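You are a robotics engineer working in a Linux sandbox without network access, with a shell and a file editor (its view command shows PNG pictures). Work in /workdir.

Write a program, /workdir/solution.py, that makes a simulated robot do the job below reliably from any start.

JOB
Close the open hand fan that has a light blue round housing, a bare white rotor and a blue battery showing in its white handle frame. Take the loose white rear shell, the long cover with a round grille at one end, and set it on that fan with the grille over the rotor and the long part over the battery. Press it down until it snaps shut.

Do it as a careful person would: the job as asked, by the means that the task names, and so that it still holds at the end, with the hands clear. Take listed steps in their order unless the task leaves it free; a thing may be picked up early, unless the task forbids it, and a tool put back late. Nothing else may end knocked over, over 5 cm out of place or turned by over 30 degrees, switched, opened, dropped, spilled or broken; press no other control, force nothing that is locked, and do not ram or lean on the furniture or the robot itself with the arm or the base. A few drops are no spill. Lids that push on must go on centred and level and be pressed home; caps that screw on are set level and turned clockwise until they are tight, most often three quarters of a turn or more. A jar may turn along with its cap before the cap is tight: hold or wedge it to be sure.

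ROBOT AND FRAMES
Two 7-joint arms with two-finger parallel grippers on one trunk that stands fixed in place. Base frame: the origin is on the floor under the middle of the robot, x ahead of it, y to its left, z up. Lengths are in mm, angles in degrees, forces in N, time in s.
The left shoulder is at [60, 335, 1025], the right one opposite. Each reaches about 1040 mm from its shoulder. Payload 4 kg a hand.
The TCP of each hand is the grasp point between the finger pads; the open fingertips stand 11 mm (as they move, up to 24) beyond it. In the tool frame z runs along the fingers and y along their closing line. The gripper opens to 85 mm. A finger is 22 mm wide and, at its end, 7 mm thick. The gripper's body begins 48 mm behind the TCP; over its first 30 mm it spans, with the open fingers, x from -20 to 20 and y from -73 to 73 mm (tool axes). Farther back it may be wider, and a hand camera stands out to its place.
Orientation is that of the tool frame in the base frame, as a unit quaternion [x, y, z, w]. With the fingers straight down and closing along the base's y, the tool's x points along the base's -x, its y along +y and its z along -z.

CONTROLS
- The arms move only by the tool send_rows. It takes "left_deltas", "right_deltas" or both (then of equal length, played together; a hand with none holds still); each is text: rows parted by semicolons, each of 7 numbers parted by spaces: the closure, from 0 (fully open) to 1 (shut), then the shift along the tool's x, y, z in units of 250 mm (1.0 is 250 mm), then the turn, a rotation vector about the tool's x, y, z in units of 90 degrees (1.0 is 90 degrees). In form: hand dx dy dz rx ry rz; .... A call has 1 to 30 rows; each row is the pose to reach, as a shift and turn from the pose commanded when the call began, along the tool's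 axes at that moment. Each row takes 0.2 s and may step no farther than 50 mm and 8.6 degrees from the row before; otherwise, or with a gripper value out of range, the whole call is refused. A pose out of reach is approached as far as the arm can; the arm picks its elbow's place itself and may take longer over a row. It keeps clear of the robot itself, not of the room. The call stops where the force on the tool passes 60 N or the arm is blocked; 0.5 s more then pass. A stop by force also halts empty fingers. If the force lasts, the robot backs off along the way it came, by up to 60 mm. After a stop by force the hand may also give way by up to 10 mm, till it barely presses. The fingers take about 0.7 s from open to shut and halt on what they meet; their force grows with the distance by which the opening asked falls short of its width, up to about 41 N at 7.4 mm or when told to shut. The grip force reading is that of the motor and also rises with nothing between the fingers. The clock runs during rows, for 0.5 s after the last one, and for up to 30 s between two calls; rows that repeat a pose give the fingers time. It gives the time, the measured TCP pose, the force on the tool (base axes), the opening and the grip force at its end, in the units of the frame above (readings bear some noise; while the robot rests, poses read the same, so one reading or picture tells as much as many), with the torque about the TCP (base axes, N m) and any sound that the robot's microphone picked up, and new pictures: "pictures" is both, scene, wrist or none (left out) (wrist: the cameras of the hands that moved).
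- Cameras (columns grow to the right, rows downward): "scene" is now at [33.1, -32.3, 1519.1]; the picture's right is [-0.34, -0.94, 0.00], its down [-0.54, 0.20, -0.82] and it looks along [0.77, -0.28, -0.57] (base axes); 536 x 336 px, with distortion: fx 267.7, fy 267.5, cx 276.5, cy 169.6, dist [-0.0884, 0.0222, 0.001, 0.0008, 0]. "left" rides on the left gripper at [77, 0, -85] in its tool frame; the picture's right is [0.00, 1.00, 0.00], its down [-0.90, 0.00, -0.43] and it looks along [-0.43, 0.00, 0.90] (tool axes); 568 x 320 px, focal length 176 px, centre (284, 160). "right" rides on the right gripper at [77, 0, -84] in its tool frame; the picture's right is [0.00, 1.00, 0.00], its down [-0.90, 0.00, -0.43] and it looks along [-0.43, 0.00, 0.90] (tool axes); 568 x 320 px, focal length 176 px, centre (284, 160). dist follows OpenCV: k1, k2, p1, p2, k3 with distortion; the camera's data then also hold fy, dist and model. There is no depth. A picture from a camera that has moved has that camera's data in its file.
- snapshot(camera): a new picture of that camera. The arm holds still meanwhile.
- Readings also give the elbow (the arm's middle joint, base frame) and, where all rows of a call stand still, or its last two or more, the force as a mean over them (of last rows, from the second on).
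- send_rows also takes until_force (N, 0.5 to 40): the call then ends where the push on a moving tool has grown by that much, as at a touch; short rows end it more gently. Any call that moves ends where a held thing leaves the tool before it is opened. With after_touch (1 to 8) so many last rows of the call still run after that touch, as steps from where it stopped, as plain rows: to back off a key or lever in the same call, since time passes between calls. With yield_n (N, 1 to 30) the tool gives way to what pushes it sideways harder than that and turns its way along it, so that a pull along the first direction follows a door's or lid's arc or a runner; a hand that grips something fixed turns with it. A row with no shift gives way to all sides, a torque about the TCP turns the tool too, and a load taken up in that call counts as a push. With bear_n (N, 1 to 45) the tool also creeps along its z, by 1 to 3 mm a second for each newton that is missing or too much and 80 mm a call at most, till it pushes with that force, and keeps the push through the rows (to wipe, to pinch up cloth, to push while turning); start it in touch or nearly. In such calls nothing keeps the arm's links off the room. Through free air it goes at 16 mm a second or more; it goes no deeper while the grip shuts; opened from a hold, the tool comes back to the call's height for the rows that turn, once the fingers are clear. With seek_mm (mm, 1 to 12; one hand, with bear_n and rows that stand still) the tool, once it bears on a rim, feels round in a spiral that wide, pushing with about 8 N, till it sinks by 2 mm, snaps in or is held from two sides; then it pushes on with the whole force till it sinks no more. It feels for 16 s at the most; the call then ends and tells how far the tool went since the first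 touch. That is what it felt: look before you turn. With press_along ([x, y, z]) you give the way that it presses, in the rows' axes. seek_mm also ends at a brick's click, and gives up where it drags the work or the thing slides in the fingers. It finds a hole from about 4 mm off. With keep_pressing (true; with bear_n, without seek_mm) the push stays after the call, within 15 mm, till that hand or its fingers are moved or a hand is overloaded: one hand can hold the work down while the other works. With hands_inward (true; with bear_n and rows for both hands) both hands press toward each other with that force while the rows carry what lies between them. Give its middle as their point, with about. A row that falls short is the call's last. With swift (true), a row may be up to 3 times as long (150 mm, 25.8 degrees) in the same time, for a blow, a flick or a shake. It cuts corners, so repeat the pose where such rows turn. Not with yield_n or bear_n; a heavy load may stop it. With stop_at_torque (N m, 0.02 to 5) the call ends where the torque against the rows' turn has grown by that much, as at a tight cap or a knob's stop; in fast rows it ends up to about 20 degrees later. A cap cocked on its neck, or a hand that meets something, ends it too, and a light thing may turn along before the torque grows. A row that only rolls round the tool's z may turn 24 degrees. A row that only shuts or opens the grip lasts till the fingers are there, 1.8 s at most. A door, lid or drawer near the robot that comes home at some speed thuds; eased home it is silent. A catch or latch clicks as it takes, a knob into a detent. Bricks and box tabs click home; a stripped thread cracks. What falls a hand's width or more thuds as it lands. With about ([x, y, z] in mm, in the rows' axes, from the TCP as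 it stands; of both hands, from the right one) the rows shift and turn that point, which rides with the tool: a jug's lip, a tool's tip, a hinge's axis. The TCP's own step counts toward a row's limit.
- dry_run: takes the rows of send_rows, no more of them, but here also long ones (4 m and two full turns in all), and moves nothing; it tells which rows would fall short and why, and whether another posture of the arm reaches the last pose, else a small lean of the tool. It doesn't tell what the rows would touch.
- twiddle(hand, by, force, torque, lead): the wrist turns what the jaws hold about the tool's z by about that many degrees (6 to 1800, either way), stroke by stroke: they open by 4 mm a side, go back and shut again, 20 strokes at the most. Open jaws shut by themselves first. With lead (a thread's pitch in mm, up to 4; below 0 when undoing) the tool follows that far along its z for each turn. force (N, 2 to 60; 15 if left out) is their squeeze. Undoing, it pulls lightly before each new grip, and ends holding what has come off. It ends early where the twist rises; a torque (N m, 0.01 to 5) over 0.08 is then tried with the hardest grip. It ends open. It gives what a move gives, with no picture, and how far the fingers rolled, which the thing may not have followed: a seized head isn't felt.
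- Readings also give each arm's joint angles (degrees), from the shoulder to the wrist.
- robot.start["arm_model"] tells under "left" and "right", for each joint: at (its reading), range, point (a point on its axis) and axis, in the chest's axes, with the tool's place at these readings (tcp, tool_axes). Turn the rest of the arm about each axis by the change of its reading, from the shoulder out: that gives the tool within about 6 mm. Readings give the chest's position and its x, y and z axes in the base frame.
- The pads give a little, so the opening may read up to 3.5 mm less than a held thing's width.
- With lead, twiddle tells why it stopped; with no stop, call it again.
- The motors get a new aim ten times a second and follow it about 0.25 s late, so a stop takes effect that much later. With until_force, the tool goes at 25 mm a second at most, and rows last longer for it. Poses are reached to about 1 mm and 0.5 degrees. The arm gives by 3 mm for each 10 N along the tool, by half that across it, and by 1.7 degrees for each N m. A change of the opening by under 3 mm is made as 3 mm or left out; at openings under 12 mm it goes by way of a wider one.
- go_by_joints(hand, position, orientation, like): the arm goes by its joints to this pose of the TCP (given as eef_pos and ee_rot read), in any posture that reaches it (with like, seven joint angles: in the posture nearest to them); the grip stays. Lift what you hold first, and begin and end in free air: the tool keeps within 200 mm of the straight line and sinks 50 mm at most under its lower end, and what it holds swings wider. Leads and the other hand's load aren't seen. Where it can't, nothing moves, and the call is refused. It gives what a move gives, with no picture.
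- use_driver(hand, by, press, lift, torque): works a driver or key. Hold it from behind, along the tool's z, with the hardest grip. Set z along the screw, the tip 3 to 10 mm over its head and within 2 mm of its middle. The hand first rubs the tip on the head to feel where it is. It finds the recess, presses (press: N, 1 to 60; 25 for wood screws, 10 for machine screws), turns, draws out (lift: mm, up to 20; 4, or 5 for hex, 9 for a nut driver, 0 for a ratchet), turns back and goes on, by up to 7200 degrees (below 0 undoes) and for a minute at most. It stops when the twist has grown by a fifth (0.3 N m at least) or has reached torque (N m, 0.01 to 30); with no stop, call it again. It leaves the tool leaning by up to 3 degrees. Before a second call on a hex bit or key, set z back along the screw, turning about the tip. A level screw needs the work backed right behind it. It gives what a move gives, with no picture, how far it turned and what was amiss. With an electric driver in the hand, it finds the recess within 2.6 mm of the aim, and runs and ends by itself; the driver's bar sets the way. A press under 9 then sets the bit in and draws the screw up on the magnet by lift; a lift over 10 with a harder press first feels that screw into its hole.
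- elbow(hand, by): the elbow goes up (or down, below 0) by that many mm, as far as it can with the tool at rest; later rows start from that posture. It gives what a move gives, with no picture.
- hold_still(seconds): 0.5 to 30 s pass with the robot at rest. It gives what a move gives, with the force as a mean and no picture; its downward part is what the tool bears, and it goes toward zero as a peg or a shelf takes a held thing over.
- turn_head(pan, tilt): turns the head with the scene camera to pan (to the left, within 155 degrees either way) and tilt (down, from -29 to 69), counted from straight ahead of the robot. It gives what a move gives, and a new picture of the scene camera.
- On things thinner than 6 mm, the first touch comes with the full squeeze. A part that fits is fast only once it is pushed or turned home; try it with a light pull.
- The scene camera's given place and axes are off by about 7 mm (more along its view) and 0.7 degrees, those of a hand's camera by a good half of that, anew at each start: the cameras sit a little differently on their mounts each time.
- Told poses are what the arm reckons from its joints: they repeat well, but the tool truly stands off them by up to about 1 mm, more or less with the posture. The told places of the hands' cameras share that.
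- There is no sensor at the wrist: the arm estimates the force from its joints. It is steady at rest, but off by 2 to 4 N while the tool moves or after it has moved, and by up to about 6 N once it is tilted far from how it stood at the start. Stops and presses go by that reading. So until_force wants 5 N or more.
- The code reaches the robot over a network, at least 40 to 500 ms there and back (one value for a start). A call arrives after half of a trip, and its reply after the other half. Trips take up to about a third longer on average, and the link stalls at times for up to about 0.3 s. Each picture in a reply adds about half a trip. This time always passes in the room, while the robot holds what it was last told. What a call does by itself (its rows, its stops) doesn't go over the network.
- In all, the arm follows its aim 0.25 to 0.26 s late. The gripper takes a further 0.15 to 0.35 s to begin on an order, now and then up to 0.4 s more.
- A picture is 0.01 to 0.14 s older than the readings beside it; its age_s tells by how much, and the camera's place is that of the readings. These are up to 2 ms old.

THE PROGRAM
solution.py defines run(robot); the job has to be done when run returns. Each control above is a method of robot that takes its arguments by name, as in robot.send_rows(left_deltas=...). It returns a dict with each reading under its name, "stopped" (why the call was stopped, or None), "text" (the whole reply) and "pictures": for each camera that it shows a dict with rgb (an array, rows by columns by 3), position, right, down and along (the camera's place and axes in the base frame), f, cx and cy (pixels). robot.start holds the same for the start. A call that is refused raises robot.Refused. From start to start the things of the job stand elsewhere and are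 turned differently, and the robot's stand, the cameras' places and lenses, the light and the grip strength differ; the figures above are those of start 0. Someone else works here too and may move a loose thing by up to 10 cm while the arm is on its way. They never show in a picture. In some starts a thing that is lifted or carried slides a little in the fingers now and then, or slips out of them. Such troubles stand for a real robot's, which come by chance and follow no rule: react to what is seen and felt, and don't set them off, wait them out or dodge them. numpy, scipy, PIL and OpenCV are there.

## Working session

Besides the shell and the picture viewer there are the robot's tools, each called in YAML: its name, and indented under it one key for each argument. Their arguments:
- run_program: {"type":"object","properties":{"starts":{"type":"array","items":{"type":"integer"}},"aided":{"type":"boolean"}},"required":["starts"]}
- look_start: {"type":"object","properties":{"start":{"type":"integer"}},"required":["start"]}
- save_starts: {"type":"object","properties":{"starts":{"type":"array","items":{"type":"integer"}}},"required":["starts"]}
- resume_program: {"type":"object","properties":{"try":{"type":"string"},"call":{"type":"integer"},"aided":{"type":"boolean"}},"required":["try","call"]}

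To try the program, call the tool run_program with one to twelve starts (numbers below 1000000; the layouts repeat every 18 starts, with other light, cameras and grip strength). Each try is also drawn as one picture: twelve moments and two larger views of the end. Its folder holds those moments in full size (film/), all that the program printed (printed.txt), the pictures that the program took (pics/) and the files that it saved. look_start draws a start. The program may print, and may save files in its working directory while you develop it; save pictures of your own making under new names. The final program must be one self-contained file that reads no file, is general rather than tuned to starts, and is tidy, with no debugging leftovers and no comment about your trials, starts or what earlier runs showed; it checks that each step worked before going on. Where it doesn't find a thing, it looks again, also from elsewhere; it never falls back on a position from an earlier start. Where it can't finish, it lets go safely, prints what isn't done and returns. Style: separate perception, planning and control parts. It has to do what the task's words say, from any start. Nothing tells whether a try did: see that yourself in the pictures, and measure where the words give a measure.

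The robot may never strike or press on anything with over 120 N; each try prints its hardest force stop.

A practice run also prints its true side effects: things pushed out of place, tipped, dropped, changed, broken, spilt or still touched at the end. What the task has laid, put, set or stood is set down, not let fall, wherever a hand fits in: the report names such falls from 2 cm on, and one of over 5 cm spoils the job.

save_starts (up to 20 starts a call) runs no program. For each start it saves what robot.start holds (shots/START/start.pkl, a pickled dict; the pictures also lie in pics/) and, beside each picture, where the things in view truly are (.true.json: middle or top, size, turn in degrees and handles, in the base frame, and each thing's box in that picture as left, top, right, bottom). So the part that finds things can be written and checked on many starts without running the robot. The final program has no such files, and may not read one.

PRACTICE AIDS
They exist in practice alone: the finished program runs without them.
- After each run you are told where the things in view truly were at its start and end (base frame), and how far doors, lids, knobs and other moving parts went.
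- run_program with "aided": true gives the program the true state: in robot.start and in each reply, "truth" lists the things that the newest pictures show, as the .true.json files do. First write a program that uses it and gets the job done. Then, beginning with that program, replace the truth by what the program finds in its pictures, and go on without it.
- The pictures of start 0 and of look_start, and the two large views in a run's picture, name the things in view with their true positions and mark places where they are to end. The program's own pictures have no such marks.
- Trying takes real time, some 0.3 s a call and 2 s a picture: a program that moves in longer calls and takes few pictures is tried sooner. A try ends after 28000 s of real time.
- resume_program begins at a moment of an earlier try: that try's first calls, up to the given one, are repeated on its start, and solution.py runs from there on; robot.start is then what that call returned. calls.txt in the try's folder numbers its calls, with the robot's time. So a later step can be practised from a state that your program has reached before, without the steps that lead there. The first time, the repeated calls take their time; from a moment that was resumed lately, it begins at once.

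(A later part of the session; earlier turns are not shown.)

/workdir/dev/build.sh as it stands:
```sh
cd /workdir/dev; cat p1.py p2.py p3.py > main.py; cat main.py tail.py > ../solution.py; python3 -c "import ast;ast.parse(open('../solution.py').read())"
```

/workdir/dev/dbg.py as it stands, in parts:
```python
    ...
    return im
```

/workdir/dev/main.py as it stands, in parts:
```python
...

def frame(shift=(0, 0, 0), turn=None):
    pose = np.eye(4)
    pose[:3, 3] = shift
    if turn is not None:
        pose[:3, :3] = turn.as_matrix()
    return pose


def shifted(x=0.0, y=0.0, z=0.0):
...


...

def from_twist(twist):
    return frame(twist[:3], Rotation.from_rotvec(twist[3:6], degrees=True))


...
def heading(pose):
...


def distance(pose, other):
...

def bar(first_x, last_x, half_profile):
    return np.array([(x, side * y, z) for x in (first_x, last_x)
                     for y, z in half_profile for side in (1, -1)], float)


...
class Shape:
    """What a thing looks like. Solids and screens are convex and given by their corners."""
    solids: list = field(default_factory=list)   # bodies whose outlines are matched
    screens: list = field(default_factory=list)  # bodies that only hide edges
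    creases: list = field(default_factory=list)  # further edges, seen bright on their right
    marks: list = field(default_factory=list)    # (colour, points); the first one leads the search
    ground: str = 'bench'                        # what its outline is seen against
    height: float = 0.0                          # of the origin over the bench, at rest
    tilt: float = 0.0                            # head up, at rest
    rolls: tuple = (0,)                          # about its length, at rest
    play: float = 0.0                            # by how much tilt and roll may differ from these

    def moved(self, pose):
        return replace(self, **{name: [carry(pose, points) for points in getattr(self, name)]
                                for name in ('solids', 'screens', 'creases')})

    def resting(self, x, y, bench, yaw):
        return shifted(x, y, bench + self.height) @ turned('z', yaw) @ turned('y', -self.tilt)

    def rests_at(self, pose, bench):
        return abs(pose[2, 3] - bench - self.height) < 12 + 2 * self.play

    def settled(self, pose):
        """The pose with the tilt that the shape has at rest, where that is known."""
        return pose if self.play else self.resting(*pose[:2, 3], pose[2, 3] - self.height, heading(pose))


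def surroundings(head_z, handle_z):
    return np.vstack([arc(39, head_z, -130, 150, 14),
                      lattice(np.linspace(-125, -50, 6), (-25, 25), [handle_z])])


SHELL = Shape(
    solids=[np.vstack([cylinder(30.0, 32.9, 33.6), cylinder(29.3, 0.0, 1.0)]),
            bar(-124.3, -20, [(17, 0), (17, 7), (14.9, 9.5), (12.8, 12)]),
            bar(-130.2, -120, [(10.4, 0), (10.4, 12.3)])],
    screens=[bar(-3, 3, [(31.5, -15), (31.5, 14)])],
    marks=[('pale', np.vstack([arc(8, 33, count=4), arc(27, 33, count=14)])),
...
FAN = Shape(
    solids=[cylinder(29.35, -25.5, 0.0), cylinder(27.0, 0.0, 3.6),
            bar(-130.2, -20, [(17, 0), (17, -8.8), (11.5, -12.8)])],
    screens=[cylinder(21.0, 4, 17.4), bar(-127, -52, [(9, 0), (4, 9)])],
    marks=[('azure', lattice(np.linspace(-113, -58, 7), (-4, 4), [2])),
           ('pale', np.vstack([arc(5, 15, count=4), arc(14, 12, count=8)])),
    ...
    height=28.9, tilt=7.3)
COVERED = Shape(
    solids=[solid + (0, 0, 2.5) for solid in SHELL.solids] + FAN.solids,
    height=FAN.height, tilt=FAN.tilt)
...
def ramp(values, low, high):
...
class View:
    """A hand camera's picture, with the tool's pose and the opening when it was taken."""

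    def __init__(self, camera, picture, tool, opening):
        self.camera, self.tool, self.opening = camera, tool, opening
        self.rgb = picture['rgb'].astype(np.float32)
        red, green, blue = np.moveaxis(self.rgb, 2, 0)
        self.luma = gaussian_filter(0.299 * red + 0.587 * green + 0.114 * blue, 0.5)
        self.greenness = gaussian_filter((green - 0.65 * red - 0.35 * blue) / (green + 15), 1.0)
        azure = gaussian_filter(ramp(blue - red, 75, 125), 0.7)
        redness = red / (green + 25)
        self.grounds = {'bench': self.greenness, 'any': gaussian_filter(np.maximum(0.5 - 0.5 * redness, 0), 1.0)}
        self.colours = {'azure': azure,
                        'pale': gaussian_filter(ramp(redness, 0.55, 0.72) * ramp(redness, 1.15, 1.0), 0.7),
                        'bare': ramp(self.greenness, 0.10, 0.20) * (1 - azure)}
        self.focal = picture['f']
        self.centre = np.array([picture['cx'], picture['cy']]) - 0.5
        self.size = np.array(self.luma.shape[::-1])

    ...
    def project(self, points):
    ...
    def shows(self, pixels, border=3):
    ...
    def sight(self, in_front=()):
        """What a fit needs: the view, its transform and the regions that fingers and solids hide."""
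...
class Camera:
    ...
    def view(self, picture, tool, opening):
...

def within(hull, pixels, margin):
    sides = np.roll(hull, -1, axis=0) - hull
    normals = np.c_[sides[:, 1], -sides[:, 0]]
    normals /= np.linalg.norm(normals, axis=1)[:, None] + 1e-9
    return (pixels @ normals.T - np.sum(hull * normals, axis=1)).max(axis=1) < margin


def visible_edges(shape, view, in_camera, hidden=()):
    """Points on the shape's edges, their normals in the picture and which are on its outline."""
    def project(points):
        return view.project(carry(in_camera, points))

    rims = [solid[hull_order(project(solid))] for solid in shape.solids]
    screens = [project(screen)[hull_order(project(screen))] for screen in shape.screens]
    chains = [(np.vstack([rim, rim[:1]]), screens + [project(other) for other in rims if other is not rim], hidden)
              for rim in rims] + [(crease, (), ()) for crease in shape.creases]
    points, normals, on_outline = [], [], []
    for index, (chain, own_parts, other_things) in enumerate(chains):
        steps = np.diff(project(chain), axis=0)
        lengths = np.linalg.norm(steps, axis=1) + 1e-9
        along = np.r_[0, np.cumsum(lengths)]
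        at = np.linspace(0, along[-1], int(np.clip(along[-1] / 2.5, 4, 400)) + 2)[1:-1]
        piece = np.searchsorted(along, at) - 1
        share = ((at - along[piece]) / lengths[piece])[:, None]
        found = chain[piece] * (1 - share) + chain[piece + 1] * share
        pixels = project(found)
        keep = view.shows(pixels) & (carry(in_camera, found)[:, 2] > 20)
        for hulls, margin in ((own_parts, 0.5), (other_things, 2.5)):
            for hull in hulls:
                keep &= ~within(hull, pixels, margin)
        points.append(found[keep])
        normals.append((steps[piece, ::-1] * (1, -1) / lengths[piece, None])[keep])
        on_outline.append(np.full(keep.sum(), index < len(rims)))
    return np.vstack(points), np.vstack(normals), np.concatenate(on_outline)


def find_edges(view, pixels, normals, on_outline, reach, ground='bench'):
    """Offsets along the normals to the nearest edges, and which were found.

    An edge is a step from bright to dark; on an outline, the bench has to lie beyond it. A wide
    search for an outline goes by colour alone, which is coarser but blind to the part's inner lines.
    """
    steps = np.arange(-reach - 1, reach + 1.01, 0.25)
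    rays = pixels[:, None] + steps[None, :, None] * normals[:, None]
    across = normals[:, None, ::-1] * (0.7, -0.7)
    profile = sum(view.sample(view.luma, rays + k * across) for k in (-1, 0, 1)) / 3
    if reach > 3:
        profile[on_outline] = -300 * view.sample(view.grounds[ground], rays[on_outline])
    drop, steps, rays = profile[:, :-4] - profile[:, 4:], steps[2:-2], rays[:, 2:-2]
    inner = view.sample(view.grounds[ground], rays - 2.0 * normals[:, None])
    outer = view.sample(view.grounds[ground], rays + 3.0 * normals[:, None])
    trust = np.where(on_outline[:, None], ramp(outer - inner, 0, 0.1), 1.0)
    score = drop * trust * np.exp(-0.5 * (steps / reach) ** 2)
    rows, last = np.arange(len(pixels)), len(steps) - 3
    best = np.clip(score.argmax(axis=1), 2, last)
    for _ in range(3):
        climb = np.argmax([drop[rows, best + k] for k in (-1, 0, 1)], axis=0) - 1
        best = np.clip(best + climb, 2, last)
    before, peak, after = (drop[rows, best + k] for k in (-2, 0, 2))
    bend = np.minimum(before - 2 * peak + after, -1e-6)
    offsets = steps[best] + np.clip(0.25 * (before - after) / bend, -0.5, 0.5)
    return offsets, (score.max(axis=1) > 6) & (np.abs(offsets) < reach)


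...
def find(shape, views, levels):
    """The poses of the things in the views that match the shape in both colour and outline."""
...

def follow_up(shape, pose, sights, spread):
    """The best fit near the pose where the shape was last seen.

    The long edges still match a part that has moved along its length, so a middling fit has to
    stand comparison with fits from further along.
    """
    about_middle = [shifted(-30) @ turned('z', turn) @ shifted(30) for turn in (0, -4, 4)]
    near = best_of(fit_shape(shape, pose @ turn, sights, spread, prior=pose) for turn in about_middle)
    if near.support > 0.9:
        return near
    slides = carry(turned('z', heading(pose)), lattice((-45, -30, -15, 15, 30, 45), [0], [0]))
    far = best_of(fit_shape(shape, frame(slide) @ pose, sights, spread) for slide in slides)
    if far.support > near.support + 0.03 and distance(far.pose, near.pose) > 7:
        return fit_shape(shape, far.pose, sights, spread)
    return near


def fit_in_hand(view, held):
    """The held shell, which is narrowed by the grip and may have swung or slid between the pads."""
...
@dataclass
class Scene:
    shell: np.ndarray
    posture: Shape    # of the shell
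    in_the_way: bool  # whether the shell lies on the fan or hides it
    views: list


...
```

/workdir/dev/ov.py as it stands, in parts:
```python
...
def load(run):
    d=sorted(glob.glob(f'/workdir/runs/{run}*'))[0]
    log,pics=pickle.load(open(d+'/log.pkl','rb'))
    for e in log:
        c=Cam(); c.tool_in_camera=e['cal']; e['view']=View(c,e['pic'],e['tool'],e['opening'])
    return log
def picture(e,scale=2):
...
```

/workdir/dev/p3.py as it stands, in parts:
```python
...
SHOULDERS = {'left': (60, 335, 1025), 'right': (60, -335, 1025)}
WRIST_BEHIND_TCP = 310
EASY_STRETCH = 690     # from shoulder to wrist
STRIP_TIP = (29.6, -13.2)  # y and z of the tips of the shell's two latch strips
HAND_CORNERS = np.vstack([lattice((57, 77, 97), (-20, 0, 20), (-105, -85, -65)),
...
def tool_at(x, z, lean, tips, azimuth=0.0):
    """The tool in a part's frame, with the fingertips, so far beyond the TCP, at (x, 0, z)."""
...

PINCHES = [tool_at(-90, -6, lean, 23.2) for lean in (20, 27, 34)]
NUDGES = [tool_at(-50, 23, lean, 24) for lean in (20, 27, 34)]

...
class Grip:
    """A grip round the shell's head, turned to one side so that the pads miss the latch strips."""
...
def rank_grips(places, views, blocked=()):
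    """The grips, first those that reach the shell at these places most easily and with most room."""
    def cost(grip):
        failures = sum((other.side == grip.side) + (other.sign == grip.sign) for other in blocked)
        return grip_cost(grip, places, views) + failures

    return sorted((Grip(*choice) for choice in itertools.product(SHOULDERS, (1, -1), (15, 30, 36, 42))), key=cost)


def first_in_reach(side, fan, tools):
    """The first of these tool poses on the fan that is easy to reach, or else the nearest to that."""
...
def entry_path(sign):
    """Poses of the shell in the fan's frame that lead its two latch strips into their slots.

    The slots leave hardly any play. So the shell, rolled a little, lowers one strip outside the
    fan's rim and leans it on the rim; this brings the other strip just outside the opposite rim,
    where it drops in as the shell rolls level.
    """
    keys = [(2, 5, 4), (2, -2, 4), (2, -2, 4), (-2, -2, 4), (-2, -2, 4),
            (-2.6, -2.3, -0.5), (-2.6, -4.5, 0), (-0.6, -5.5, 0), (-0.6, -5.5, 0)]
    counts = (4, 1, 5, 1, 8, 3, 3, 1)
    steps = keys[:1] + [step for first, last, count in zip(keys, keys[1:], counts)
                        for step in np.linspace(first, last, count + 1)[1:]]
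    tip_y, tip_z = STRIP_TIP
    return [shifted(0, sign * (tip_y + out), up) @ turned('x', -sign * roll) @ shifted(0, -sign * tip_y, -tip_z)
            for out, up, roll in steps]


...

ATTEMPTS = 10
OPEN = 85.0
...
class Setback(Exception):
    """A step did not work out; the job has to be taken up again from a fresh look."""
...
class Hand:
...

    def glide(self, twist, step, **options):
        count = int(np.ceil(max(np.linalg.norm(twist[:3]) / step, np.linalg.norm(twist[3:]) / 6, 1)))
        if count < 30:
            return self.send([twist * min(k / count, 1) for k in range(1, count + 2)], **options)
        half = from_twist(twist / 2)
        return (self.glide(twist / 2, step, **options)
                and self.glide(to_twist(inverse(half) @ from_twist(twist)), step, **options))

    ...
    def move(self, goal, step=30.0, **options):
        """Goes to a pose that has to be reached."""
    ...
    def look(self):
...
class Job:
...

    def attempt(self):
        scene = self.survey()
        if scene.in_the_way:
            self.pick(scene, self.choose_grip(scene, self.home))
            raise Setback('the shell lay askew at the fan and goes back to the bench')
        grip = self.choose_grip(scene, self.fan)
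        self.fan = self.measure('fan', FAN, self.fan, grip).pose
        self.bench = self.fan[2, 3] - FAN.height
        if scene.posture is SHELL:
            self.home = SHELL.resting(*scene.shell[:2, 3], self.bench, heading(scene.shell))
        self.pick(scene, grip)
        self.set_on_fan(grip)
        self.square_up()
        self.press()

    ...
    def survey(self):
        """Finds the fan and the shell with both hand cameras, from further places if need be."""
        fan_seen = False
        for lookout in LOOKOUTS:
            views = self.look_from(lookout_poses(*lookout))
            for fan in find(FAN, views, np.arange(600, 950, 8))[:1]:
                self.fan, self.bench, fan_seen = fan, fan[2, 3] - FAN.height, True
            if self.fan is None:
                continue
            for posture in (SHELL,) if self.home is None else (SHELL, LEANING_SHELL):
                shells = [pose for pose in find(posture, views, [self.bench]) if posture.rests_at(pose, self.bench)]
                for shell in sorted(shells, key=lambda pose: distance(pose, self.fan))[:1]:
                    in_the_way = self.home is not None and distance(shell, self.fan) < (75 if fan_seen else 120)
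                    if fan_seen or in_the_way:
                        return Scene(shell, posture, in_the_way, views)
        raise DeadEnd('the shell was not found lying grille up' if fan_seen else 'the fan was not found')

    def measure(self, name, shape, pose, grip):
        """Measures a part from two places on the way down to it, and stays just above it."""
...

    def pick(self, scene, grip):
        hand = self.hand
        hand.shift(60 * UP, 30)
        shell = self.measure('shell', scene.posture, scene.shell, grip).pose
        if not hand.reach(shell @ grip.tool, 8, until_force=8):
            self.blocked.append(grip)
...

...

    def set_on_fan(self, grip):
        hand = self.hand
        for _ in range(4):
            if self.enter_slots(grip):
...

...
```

```bash
cd /workdir/dev; python3 - <<'EOF'
def rep(a,b):
    global s
    assert s.count(a)==1,a
    s=s.replace(a,b)
s=open('p1.py').read()
rep('''def frame(shift=(0, 0, 0), turn=None):
''','''def frame(shift=(0, 0, 0), turn=None):
''')
rep('''def from_twist(twist):
''','''def from_twist(twist):
    """The pose for a twist: a shift and a rotation vector."""
''')
rep('''def bar(first_x, last_x, half_profile):
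''','''def bar(first_x, last_x, half_profile):
    """The corners of a prism along x whose profile, given as (y, z), is mirrored about y = 0."""
''')
rep('''    ground: str = 'bench'                        # what its outline is seen against
''','''    ground: str = 'bench'                        # behind its outline: the 'bench' or 'any' darker thing
''')
rep('''def surroundings(head_z, handle_z):
''','''def surroundings(head_z, handle_z):
    """Points just outside a part, where the bench shows."""
''')
rep('''COVERED = Shape(
''','''COVERED = Shape(  # the fan with the shell lying loosely on it
''')
open('p1.py','w').write(s)

s=open('p2.py').read()
rep('''        self.rgb = picture['rgb'].astype(np.float32)
        red, green, blue = np.moveaxis(self.rgb, 2, 0)
        self.luma = gaussian_filter(0.299 * red + 0.587 * green + 0.114 * blue, 0.5)
        self.greenness = gaussian_filter((green - 0.65 * red - 0.35 * blue) / (green + 15), 1.0)
        azure = gaussian_filter(ramp(blue - red, 75, 125), 0.7)
        redness = red / (green + 25)
        self.grounds = {'bench': self.greenness, 'any': gaussian_filter(np.maximum(0.5 - 0.5 * redness, 0), 1.0)}
        self.colours = {'azure': azure,
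                        'pale': gaussian_filter(ramp(redness, 0.55, 0.72) * ramp(redness, 1.15, 1.0), 0.7),
                        'bare': ramp(self.greenness, 0.10, 0.20) * (1 - azure)}
''','''        red, green, blue = np.moveaxis(picture['rgb'].astype(np.float32), 2, 0)
        greenness = gaussian_filter((green - 0.65 * red - 0.35 * blue) / (green + 15), 1.0)
        redness = red / (green + 25)
        azure = gaussian_filter(ramp(blue - red, 75, 125), 0.7)
        self.luma = gaussian_filter(0.299 * red + 0.587 * green + 0.114 * blue, 0.5)
        self.grounds = {'bench': greenness,
                        'any': gaussian_filter(np.maximum(0.5 - 0.5 * redness, 0), 1.0)}
        self.colours = {'azure': azure,
                        'pale': gaussian_filter(ramp(redness, 0.55, 0.72) * ramp(redness, 1.15, 1.0), 0.7),
                        'bare': ramp(greenness, 0.10, 0.20) * (1 - azure)}
''')
rep('''    """A hand camera's picture, with the tool's pose and the opening when it was taken."""
''','''    """A hand camera's picture, with the tool's pose and the opening when it was taken.

    Its colours tell the battery (azure), white plastic (pale) and the green bench (bare) apart; its
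    grounds rise from a white part to what lies behind it.
    """
''')
rep('''def within(hull, pixels, margin):
''','''def within(hull, pixels, margin):
    """Which pixels lie in the convex polygon, widened by the margin."""
''')
rep('''def find_edges(view, pixels, normals, on_outline, reach, ground='bench'):''','''def find_edges(view, pixels, normals, on_outline, reach, ground):''')
rep('''on an outline, the bench has to lie beyond it.''','''on an outline, the ground has to lie beyond it.''')
rep('''class Scene:
    shell: np.ndarray
    posture: Shape    # of the shell
    in_the_way: bool  # whether the shell lies on the fan or hides it
    views: list''','''class Scene:
    """What a survey has shown of the shell."""
    shell: np.ndarray
    posture: Shape    # flat on the bench, or leaning
    in_the_way: bool  # whether it lies on the fan or hides it
    views: list''')
open('p2.py','w').write(s)

s=open('p3.py').read()
rep('''WRIST_BEHIND_TCP = 310
EASY_STRETCH = 690     # from shoulder to wrist
STRIP_TIP''','''WRIST_BEHIND_TCP = 310
EASY_STRETCH = 690         # from shoulder to wrist
STRIP_TIP''')
rep('''PINCHES = [tool_at(-90, -6, lean, 23.2) for lean in (20, 27, 34)]
NUDGES = [tool_at(-50, 23, lean, 24) for lean in (20, 27, 34)]''','''PINCHES = [tool_at(-90, -6, lean, 23.2) for lean in (20, 27, 34)]  # astride both handles
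NUDGES = [tool_at(-50, 23, lean, 24) for lean in (20, 27, 34)]     # just behind the shell's head''')
rep('''    return sorted((Grip(*choice) for choice in itertools.product(SHOULDERS, (1, -1), (15, 30, 36, 42))), key=cost)
''','''    choices = itertools.product(SHOULDERS, (1, -1), (15, 30, 36, 42))
    return sorted((Grip(*choice) for choice in choices), key=cost)
''')
rep('''    keys = [(2, 5, 4),''','''    # The leading tip's distance outside the rim, its height over the seam, and the roll.
    keys = [(2, 5, 4),''')
rep("ATTEMPTS = 10","ATTEMPTS = 8")
rep('''    def glide(self, twist, step, **options):
''','''    def glide(self, twist, step, **options):
        """Makes a twist in rows of at most this step; tells whether nothing stopped it."""
''')
rep('''    def attempt(self):
''','''    def attempt(self):
        """Does the whole job from a fresh look; raises a Setback where a step fails its check."""
''')
rep('''    def pick(self, scene, grip):
''','''    def pick(self, scene, grip):
        """Takes the shell by its head and lifts it to carrying height."""
''')
rep('''    def set_on_fan(self, grip):
''','''    def set_on_fan(self, grip):
        """Sets the shell down on the fan with its strips in their slots, and lets go."""
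''')
rep('''                shells = [pose for pose in find(posture, views, [self.bench]) if posture.rests_at(pose, self.bench)]
                for shell in sorted(shells, key=lambda pose: distance(pose, self.fan))[:1]:
                    in_the_way = self.home is not None and distance(shell, self.fan) < (75 if fan_seen else 120)
                    if fan_seen or in_the_way:
                        return Scene(shell, posture, in_the_way, views)
''','''                shell = find_nearest(posture, views, self.bench, self.fan)
                if shell is None:
                    continue
                in_the_way = self.home is not None and distance(shell, self.fan) < (75 if fan_seen else 120)
                if fan_seen or in_the_way:
                    return Scene(shell, posture, in_the_way, views)
''')
open('p3.py','w').write(s)
s=open('p2.py').read()
rep('''def follow_up(''','''def find_nearest(shape, views, bench, place):
    """The pose of the match on the bench that lies nearest to a place, or None."""
    poses = [pose for pose in find(shape, views, [bench]) if shape.rests_at(pose, bench)]
    return min(poses, key=lambda pose: distance(pose, place), default=None)


def follow_up(''')
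open('p2.py','w').write(s)
EOF
sh build.sh; python3 -m pyflakes main.py; awk 'length>112{print FILENAME":"FNR": "length}' main.py; grep -n "rgb\|greenness" dbg.py ov.py tail.py; sed -n '/^class Job/,$p' main.py
```

```text
main.py:265: 115
main.py:718: 114
dbg.py:6:    im=cv2.resize((255*(view.rgb/255.)**gamma).astype(np.uint8),None,fx=scale,fy=scale,interpolation=cv2.INTER_CUBIC)
class Job:
    """The steps of the job, and what is known between them."""

    def __init__(self, robot):
        self.hands = {side: Hand(robot, side) for side in SHOULDERS}
        self.hand = None   # the hand at work
        self.bench = None  # the height of the bench top
        self.fan = None    # where the fan was last seen
        self.home = None   # where the shell was last seen lying on the bench
        self.held = None   # the shell in the tool's frame
        self.blocked = []  # the grips with which the hand met something on its way down

    def attempt(self):
        """Does the whole job from a fresh look; raises a Setback where a step fails its check."""
        scene = self.survey()
        if scene.in_the_way:
            self.pick(scene, self.choose_grip(scene, self.home))
            raise Setback('the shell lay askew at the fan and goes back to the bench')
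        grip = self.choose_grip(scene, self.fan)
        self.fan = self.measure('fan', FAN, self.fan, grip).pose
        self.bench = self.fan[2, 3] - FAN.height
        if scene.posture is SHELL:
            self.home = SHELL.resting(*scene.shell[:2, 3], self.bench, heading(scene.shell))
        self.pick(scene, grip)
        self.set_on_fan(grip)
        self.square_up()
        self.press()

    def choose_grip(self, scene, goal):
        """Chooses a hand and a grip that can take the shell to the goal, and parks the other hand."""
        above = shifted(z=60)
        way = [above @ goal, above @ scene.shell, scene.shell, above @ scene.shell, above @ goal, goal]
        for grip in rank_grips([scene.shell, goal], scene.views, self.blocked):
            other = 'left' if grip.side == 'right' else 'right'
            self.hands[other].move(parking_pose(other), 45)
            if self.hands[grip.side].can_reach([place @ grip.tool for place in way]):
                self.hand = self.hands[grip.side]
                return grip
        raise DeadEnd('the shell or the fan is out of reach')

    def look_from(self, poses):
        """A view of each hand from its pose; the hand that makes room for the other goes first."""
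        leftward = sum(poses[side][1, 3] - hand.pose[1, 3] for side, hand in self.hands.items()) > 0
        for side in ('left', 'right') if leftward else ('right', 'left'):
            self.hands[side].reach(poses[side], 45)
        return [hand.look() for hand in self.hands.values()]

    def survey(self):
        """Finds the fan and the shell with both hand cameras, from further places if need be."""
        fan_seen = False
        for lookout in LOOKOUTS:
            views = self.look_from(lookout_poses(*lookout))
            for fan in find(FAN, views, np.arange(600, 950, 8))[:1]:
                self.fan, self.bench, fan_seen = fan, fan[2, 3] - FAN.height, True
            if self.fan is None:
                continue
            for posture in (SHELL,) if self.home is None else (SHELL, LEANING_SHELL):
                shell = find_nearest(posture, views, self.bench, self.fan)
                if shell is None:
                    continue
                in_the_way = self.home is not None and distance(shell, self.fan) < (75 if fan_seen else 120)
                if fan_seen or in_the_way:
                    return Scene(shell, posture, in_the_way, views)
        raise DeadEnd('the shell was not found lying grille up' if fan_seen else 'the fan was not found')

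    def measure(self, name, shape, pose, grip):
        """Measures a part from two places on the way down to it, and stays just above it."""
        self.hand.move(pose @ shifted(z=65) @ grip.tool @ shifted(z=-55), 40)
        views = [self.hand.look()]
        self.hand.move(pose @ shifted(z=45) @ grip.tool)
        views.append(self.hand.look())
        spread = (8, 8, 8, 0.3 + shape.play / 2, 0.3 + shape.play / 2, 5)
        return self.confirm(name, follow_up(shape, shape.settled(pose), [view.sight() for view in views], spread))

    @staticmethod
    def confirm(name, fit):
        if fit.support < 0.5:
            raise Setback(f'the {name} is not where it was expected')
        return fit

    def pick(self, scene, grip):
        """Takes the shell by its head and lifts it to carrying height."""
        hand = self.hand
        hand.shift(60 * UP, 30)
        shell = self.measure('shell', scene.posture, scene.shell, grip).pose
        if not hand.reach(shell @ grip.tool, 8, until_force=8):
            self.blocked.append(grip)
            raise Setback('the hand met something on its way to the shell')
        fit = fit_shape(SHELL_IN_HAND, shell, [hand.look().sight()], (1, 1, .4, .2, .2, .5), (4, 2, 2))
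        self.held = inverse(hand.pose) @ self.confirm('shell', fit).pose
        hand.set_width(HOLDING_WIDTH)
        self.check_hold()
        hand.shift((self.fan[2, 3] + CARRYING_HEIGHT - shell[2, 3]) * UP, 10)
        self.watch_shell()

    def check_hold(self):
        if not self.hand.holds_shell:
            raise Setback('the shell is not in the hand')

    def watch_shell(self):
        """Measures how the shell lies in the hand; gives the view."""
        self.check_hold()
        view = self.hand.look()
        self.held = inverse(view.tool) @ self.confirm('shell', fit_in_hand(view, self.held)).pose
        return view

    def carry_to(self, shell, step):
        self.hand.move(shell @ inverse(self.held), step)
        return self.watch_shell()

    def hover(self):
        """Holds the shell over the fan and measures both anew."""
        sights = []
        for height in (CARRYING_HEIGHT, 30):
            view = self.carry_to(self.fan @ shifted(z=height), 20)
            sights.append(view.sight(SHELL.moved(view.tool @ self.held).solids))
            self.fan = self.confirm('fan', follow_up(FAN, self.fan, sights, (3, 3, .2, .1, .1, 3))).pose

    def enter_slots(self, grip):
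        """Leads the latch strips into their slots; tells whether the shell sank in freely."""
        hand = self.hand
        self.hover()
        path = [self.fan @ pose for pose in entry_path(grip.sign)]
        self.carry_to(path[0], 6)
        hand.move(path[0] @ inverse(self.held), 6)
        free_force = hand.lift_force
        hand.play([pose @ inverse(self.held) for pose in path[1:]])
        push = hand.lift_force - free_force
        self.watch_shell()
        miss = to_twist(inverse(path[-1]) @ hand.pose @ self.held)
        return miss[2] + 0.5 * push < 2 and np.linalg.norm(miss[3:]) < 3

    def set_on_fan(self, grip):
        """Sets the shell down on the fan with its strips in their slots, and lets go."""
        hand = self.hand
        for _ in range(4):
            if self.enter_slots(grip):
                hand.shift(self.fan[:3, :3] @ (-2.5, 0, -4.5), 1)
                hand.set_width(75)
                hand.shift(45 * UP, 10)
                return
            hand.shift(20 * self.fan[:3, 2], 5)
        raise Setback('the latch strips did not go into their slots')

    def square_up(self):
        """Lines the two handles up by pinching both at once, so that the shell's tail drops in."""
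        hand = self.hand
        views = [hand.look()]
        hand.width = 60
        hand.move(shifted(z=66) @ first_in_reach(hand.side, self.fan, PINCHES))
        views.append(hand.look())
        fit = follow_up(COVERED, self.fan, [view.sight() for view in views], (3, 3, 1, .5, 2, 3))
        pose = self.confirm('covered fan', fit).pose
        self.fan = FAN.resting(*pose[:2, 3], self.bench, heading(pose))
        hand.move(first_in_reach(hand.side, self.fan, PINCHES), 8, until_force=8)
        hand.set_width(30)
        pinched = hand.opening
        hand.set_width(55)
        hand.shift(45 * UP, 10)
        if not 32 < pinched < 37:
            raise Setback('the shell does not lie in line with the fan')

    def press(self):
        """Nudges the shell forward until its head drops over the fan's lip, then presses it shut."""
        hand = self.hand
        behind_head = first_in_reach(hand.side, self.fan, NUDGES)
        hand.width = 0
        hand.move(shifted(z=15) @ behind_head, 12)
        hand.move(behind_head, 5, until_force=8)
        hand.shift(14 * self.fan[:3, 0], 0.8, until_force=8)
        hand.shift(-4 * self.fan[:3, 0], 2)
        if not hand.shift(-16 * UP, 2, until_force=5):
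            for force in (12, 17, 20, 23, 27, 32, 38):
                hand.bear_down(force)
                if hand.snapped:
                    return
        raise Setback('the shell did not snap shut')

    def put_back(self):
        """Sets the shell down where it lay on the bench."""
        hand, level = self.hand, self.fan[2, 3] + RETURN_HEIGHT
        shell = hand.pose @ self.held
        if distance(shell, self.home) > 30:
            hand.shift(max(level - shell[2, 3], 0) * UP)
            hand.reach(shifted(z=level - self.home[2, 3]) @ self.home @ inverse(self.held), 20)
        hand.reach(shifted(z=-2) @ self.home @ inverse(self.held), 5, until_force=5)

    def withdraw(self):
        """Puts the shell back if it is still held, and lifts the hand clear."""
        hand = self.hand
        if hand is None:
            return
        if hand.holds_shell:
            self.put_back()
        if hand.width > 0:
            hand.set_width(OPEN)
        hand.shift(max(self.bench + 200 - hand.pose[2, 3], 0) * UP, 20)
        hand.set_width(OPEN)
        self.hand = None


def run(robot):
    job = Job(robot)
    for _ in range(ATTEMPTS):
        try:
            job.attempt()
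        except (Setback, robot.Refused) as setback:
            print(f'Setback: {setback}.')
        except DeadEnd as reason:
            print(f'Giving up: {reason}.')
            break
        finally:
            job.withdraw()
        if any(hand.snapped for hand in job.hands.values()):
            print('The shell has snapped shut on the fan.')
            return
    print('Not done: the shell is not snapped onto the fan.')
python3.13: No module named pyflakes
```

```bash
cd /workdir/dev; python3 - <<'EOF'
def rep(a,b):
    global s
    assert s.count(a)==1,a
    s=s.replace(a,b)
s=open('p3.py').read()
rep('''        if scene.posture is SHELL:
            self.home = SHELL.resting(*scene.shell[:2, 3], self.bench, heading(scene.shell))
''','')
rep('''        shell = self.measure('shell', scene.posture, scene.shell, grip).pose
''','''        shell = self.measure('shell', scene.posture, scene.shell, grip)
        if scene.posture is SHELL and not scene.in_the_way:
            self.home = SHELL.settled(shell)
''')
rep("self.fan = self.measure('fan', FAN, self.fan, grip).pose","self.fan = self.measure('fan', FAN, self.fan, grip)")
rep('''        self.hand.move(pose @ shifted(z=65) @ grip.tool @ shifted(z=-55), 40)
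        views = [self.hand.look()]
        self.hand.move(pose @ shifted(z=45) @ grip.tool)
        views.append(self.hand.look())
        spread = (8, 8, 8, 0.3 + shape.play / 2, 0.3 + shape.play / 2, 5)
        return self.confirm(name, follow_up(shape, shape.settled(pose), [view.sight() for view in views], spread))

    @staticmethod
    def confirm(name, fit):
        if fit.support < 0.5:
            raise Setback(f'the {name} is not where it was expected')
        return fit
''','''        self.hand.move(pose @ shifted(z=65) @ grip.tool @ shifted(z=-55), 40)
        sights = [self.hand.look().sight()]
        self.hand.move(pose @ shifted(z=45) @ grip.tool)
        sights.append(self.hand.look().sight())
        spread = (8, 8, 8, 0.3 + shape.play / 2, 0.3 + shape.play / 2, 5)
        return self.confirm(name, follow_up(shape, shape.settled(pose), sights, spread))

    @staticmethod
    def confirm(name, fit):
        """The pose of a fit, if the pictures bear it out."""
        if fit.support < 0.5:
            raise Setback(f'the {name} is not where it was expected')
        return fit.pose
''')
rep("self.confirm('shell', fit).pose","self.confirm('shell', fit)")
rep("self.confirm('shell', fit_in_hand(view, self.held)).pose","self.confirm('shell', fit_in_hand(view, self.held))")
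rep("(3, 3, .2, .1, .1, 3))).pose","(3, 3, .2, .1, .1, 3)))")
rep('''        views = [hand.look()]
        hand.width = 60
        hand.move(shifted(z=66) @ first_in_reach(hand.side, self.fan, PINCHES))
        views.append(hand.look())
        fit = follow_up(COVERED, self.fan, [view.sight() for view in views], (3, 3, 1, .5, 2, 3))
        pose = self.confirm('covered fan', fit).pose
''','''        sights = [hand.look().sight()]
        hand.width = 60
        hand.move(shifted(z=66) @ first_in_reach(hand.side, self.fan, PINCHES))
        sights.append(hand.look().sight())
        pose = self.confirm('covered fan', follow_up(COVERED, self.fan, sights, (3, 3, 1, .5, 2, 3)))
''')
open('p3.py','w').write(s)
s=open('p2.py').read()
rep('''    chains = [(np.vstack([rim, rim[:1]]), screens + [project(other) for other in rims if other is not rim], hidden)
              for rim in rims] + [(crease, (), ()) for crease in shape.creases]
''','''    chains = [(np.vstack([rim, rim[:1]]), screens + [project(rest) for rest in rims if rest is not rim], hidden)
              for rim in rims] + [(crease, (), ()) for crease in shape.creases]
''')
open('p2.py','w').write(s)
s=open('ov.py').read()
s=s.replace("e['view']=View(c,e['pic'],e['tool'],e['opening'])","e['view']=View(c,e['pic'],e['tool'],e['opening']); e['view'].rgb=e['pic']['rgb']")
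open('ov.py','w').write(s)
EOF
sh build.sh; awk 'length>112{print FILENAME":"FNR": "length}' main.py; python3 - <<'EOF'
import ast,re
src=open('/workdir/dev/main.py').read(); t=ast.parse(src)
names=[n.name for n in ast.walk(t) if isinstance(n,(ast.FunctionDef,ast.ClassDef))]+[x.id for n in t.body if isinstance(n,ast.Assign) for x in n.targets if isinstance(x,ast.Name)]
print('unused:',[n for n in names if len(re.findall(r'\b'+n+r'\b',src))<2])
EOF
cp main.py ../solution.py; wc -l ../solution.py
```

```text
unused: ['run']
862 ../solution.py
```

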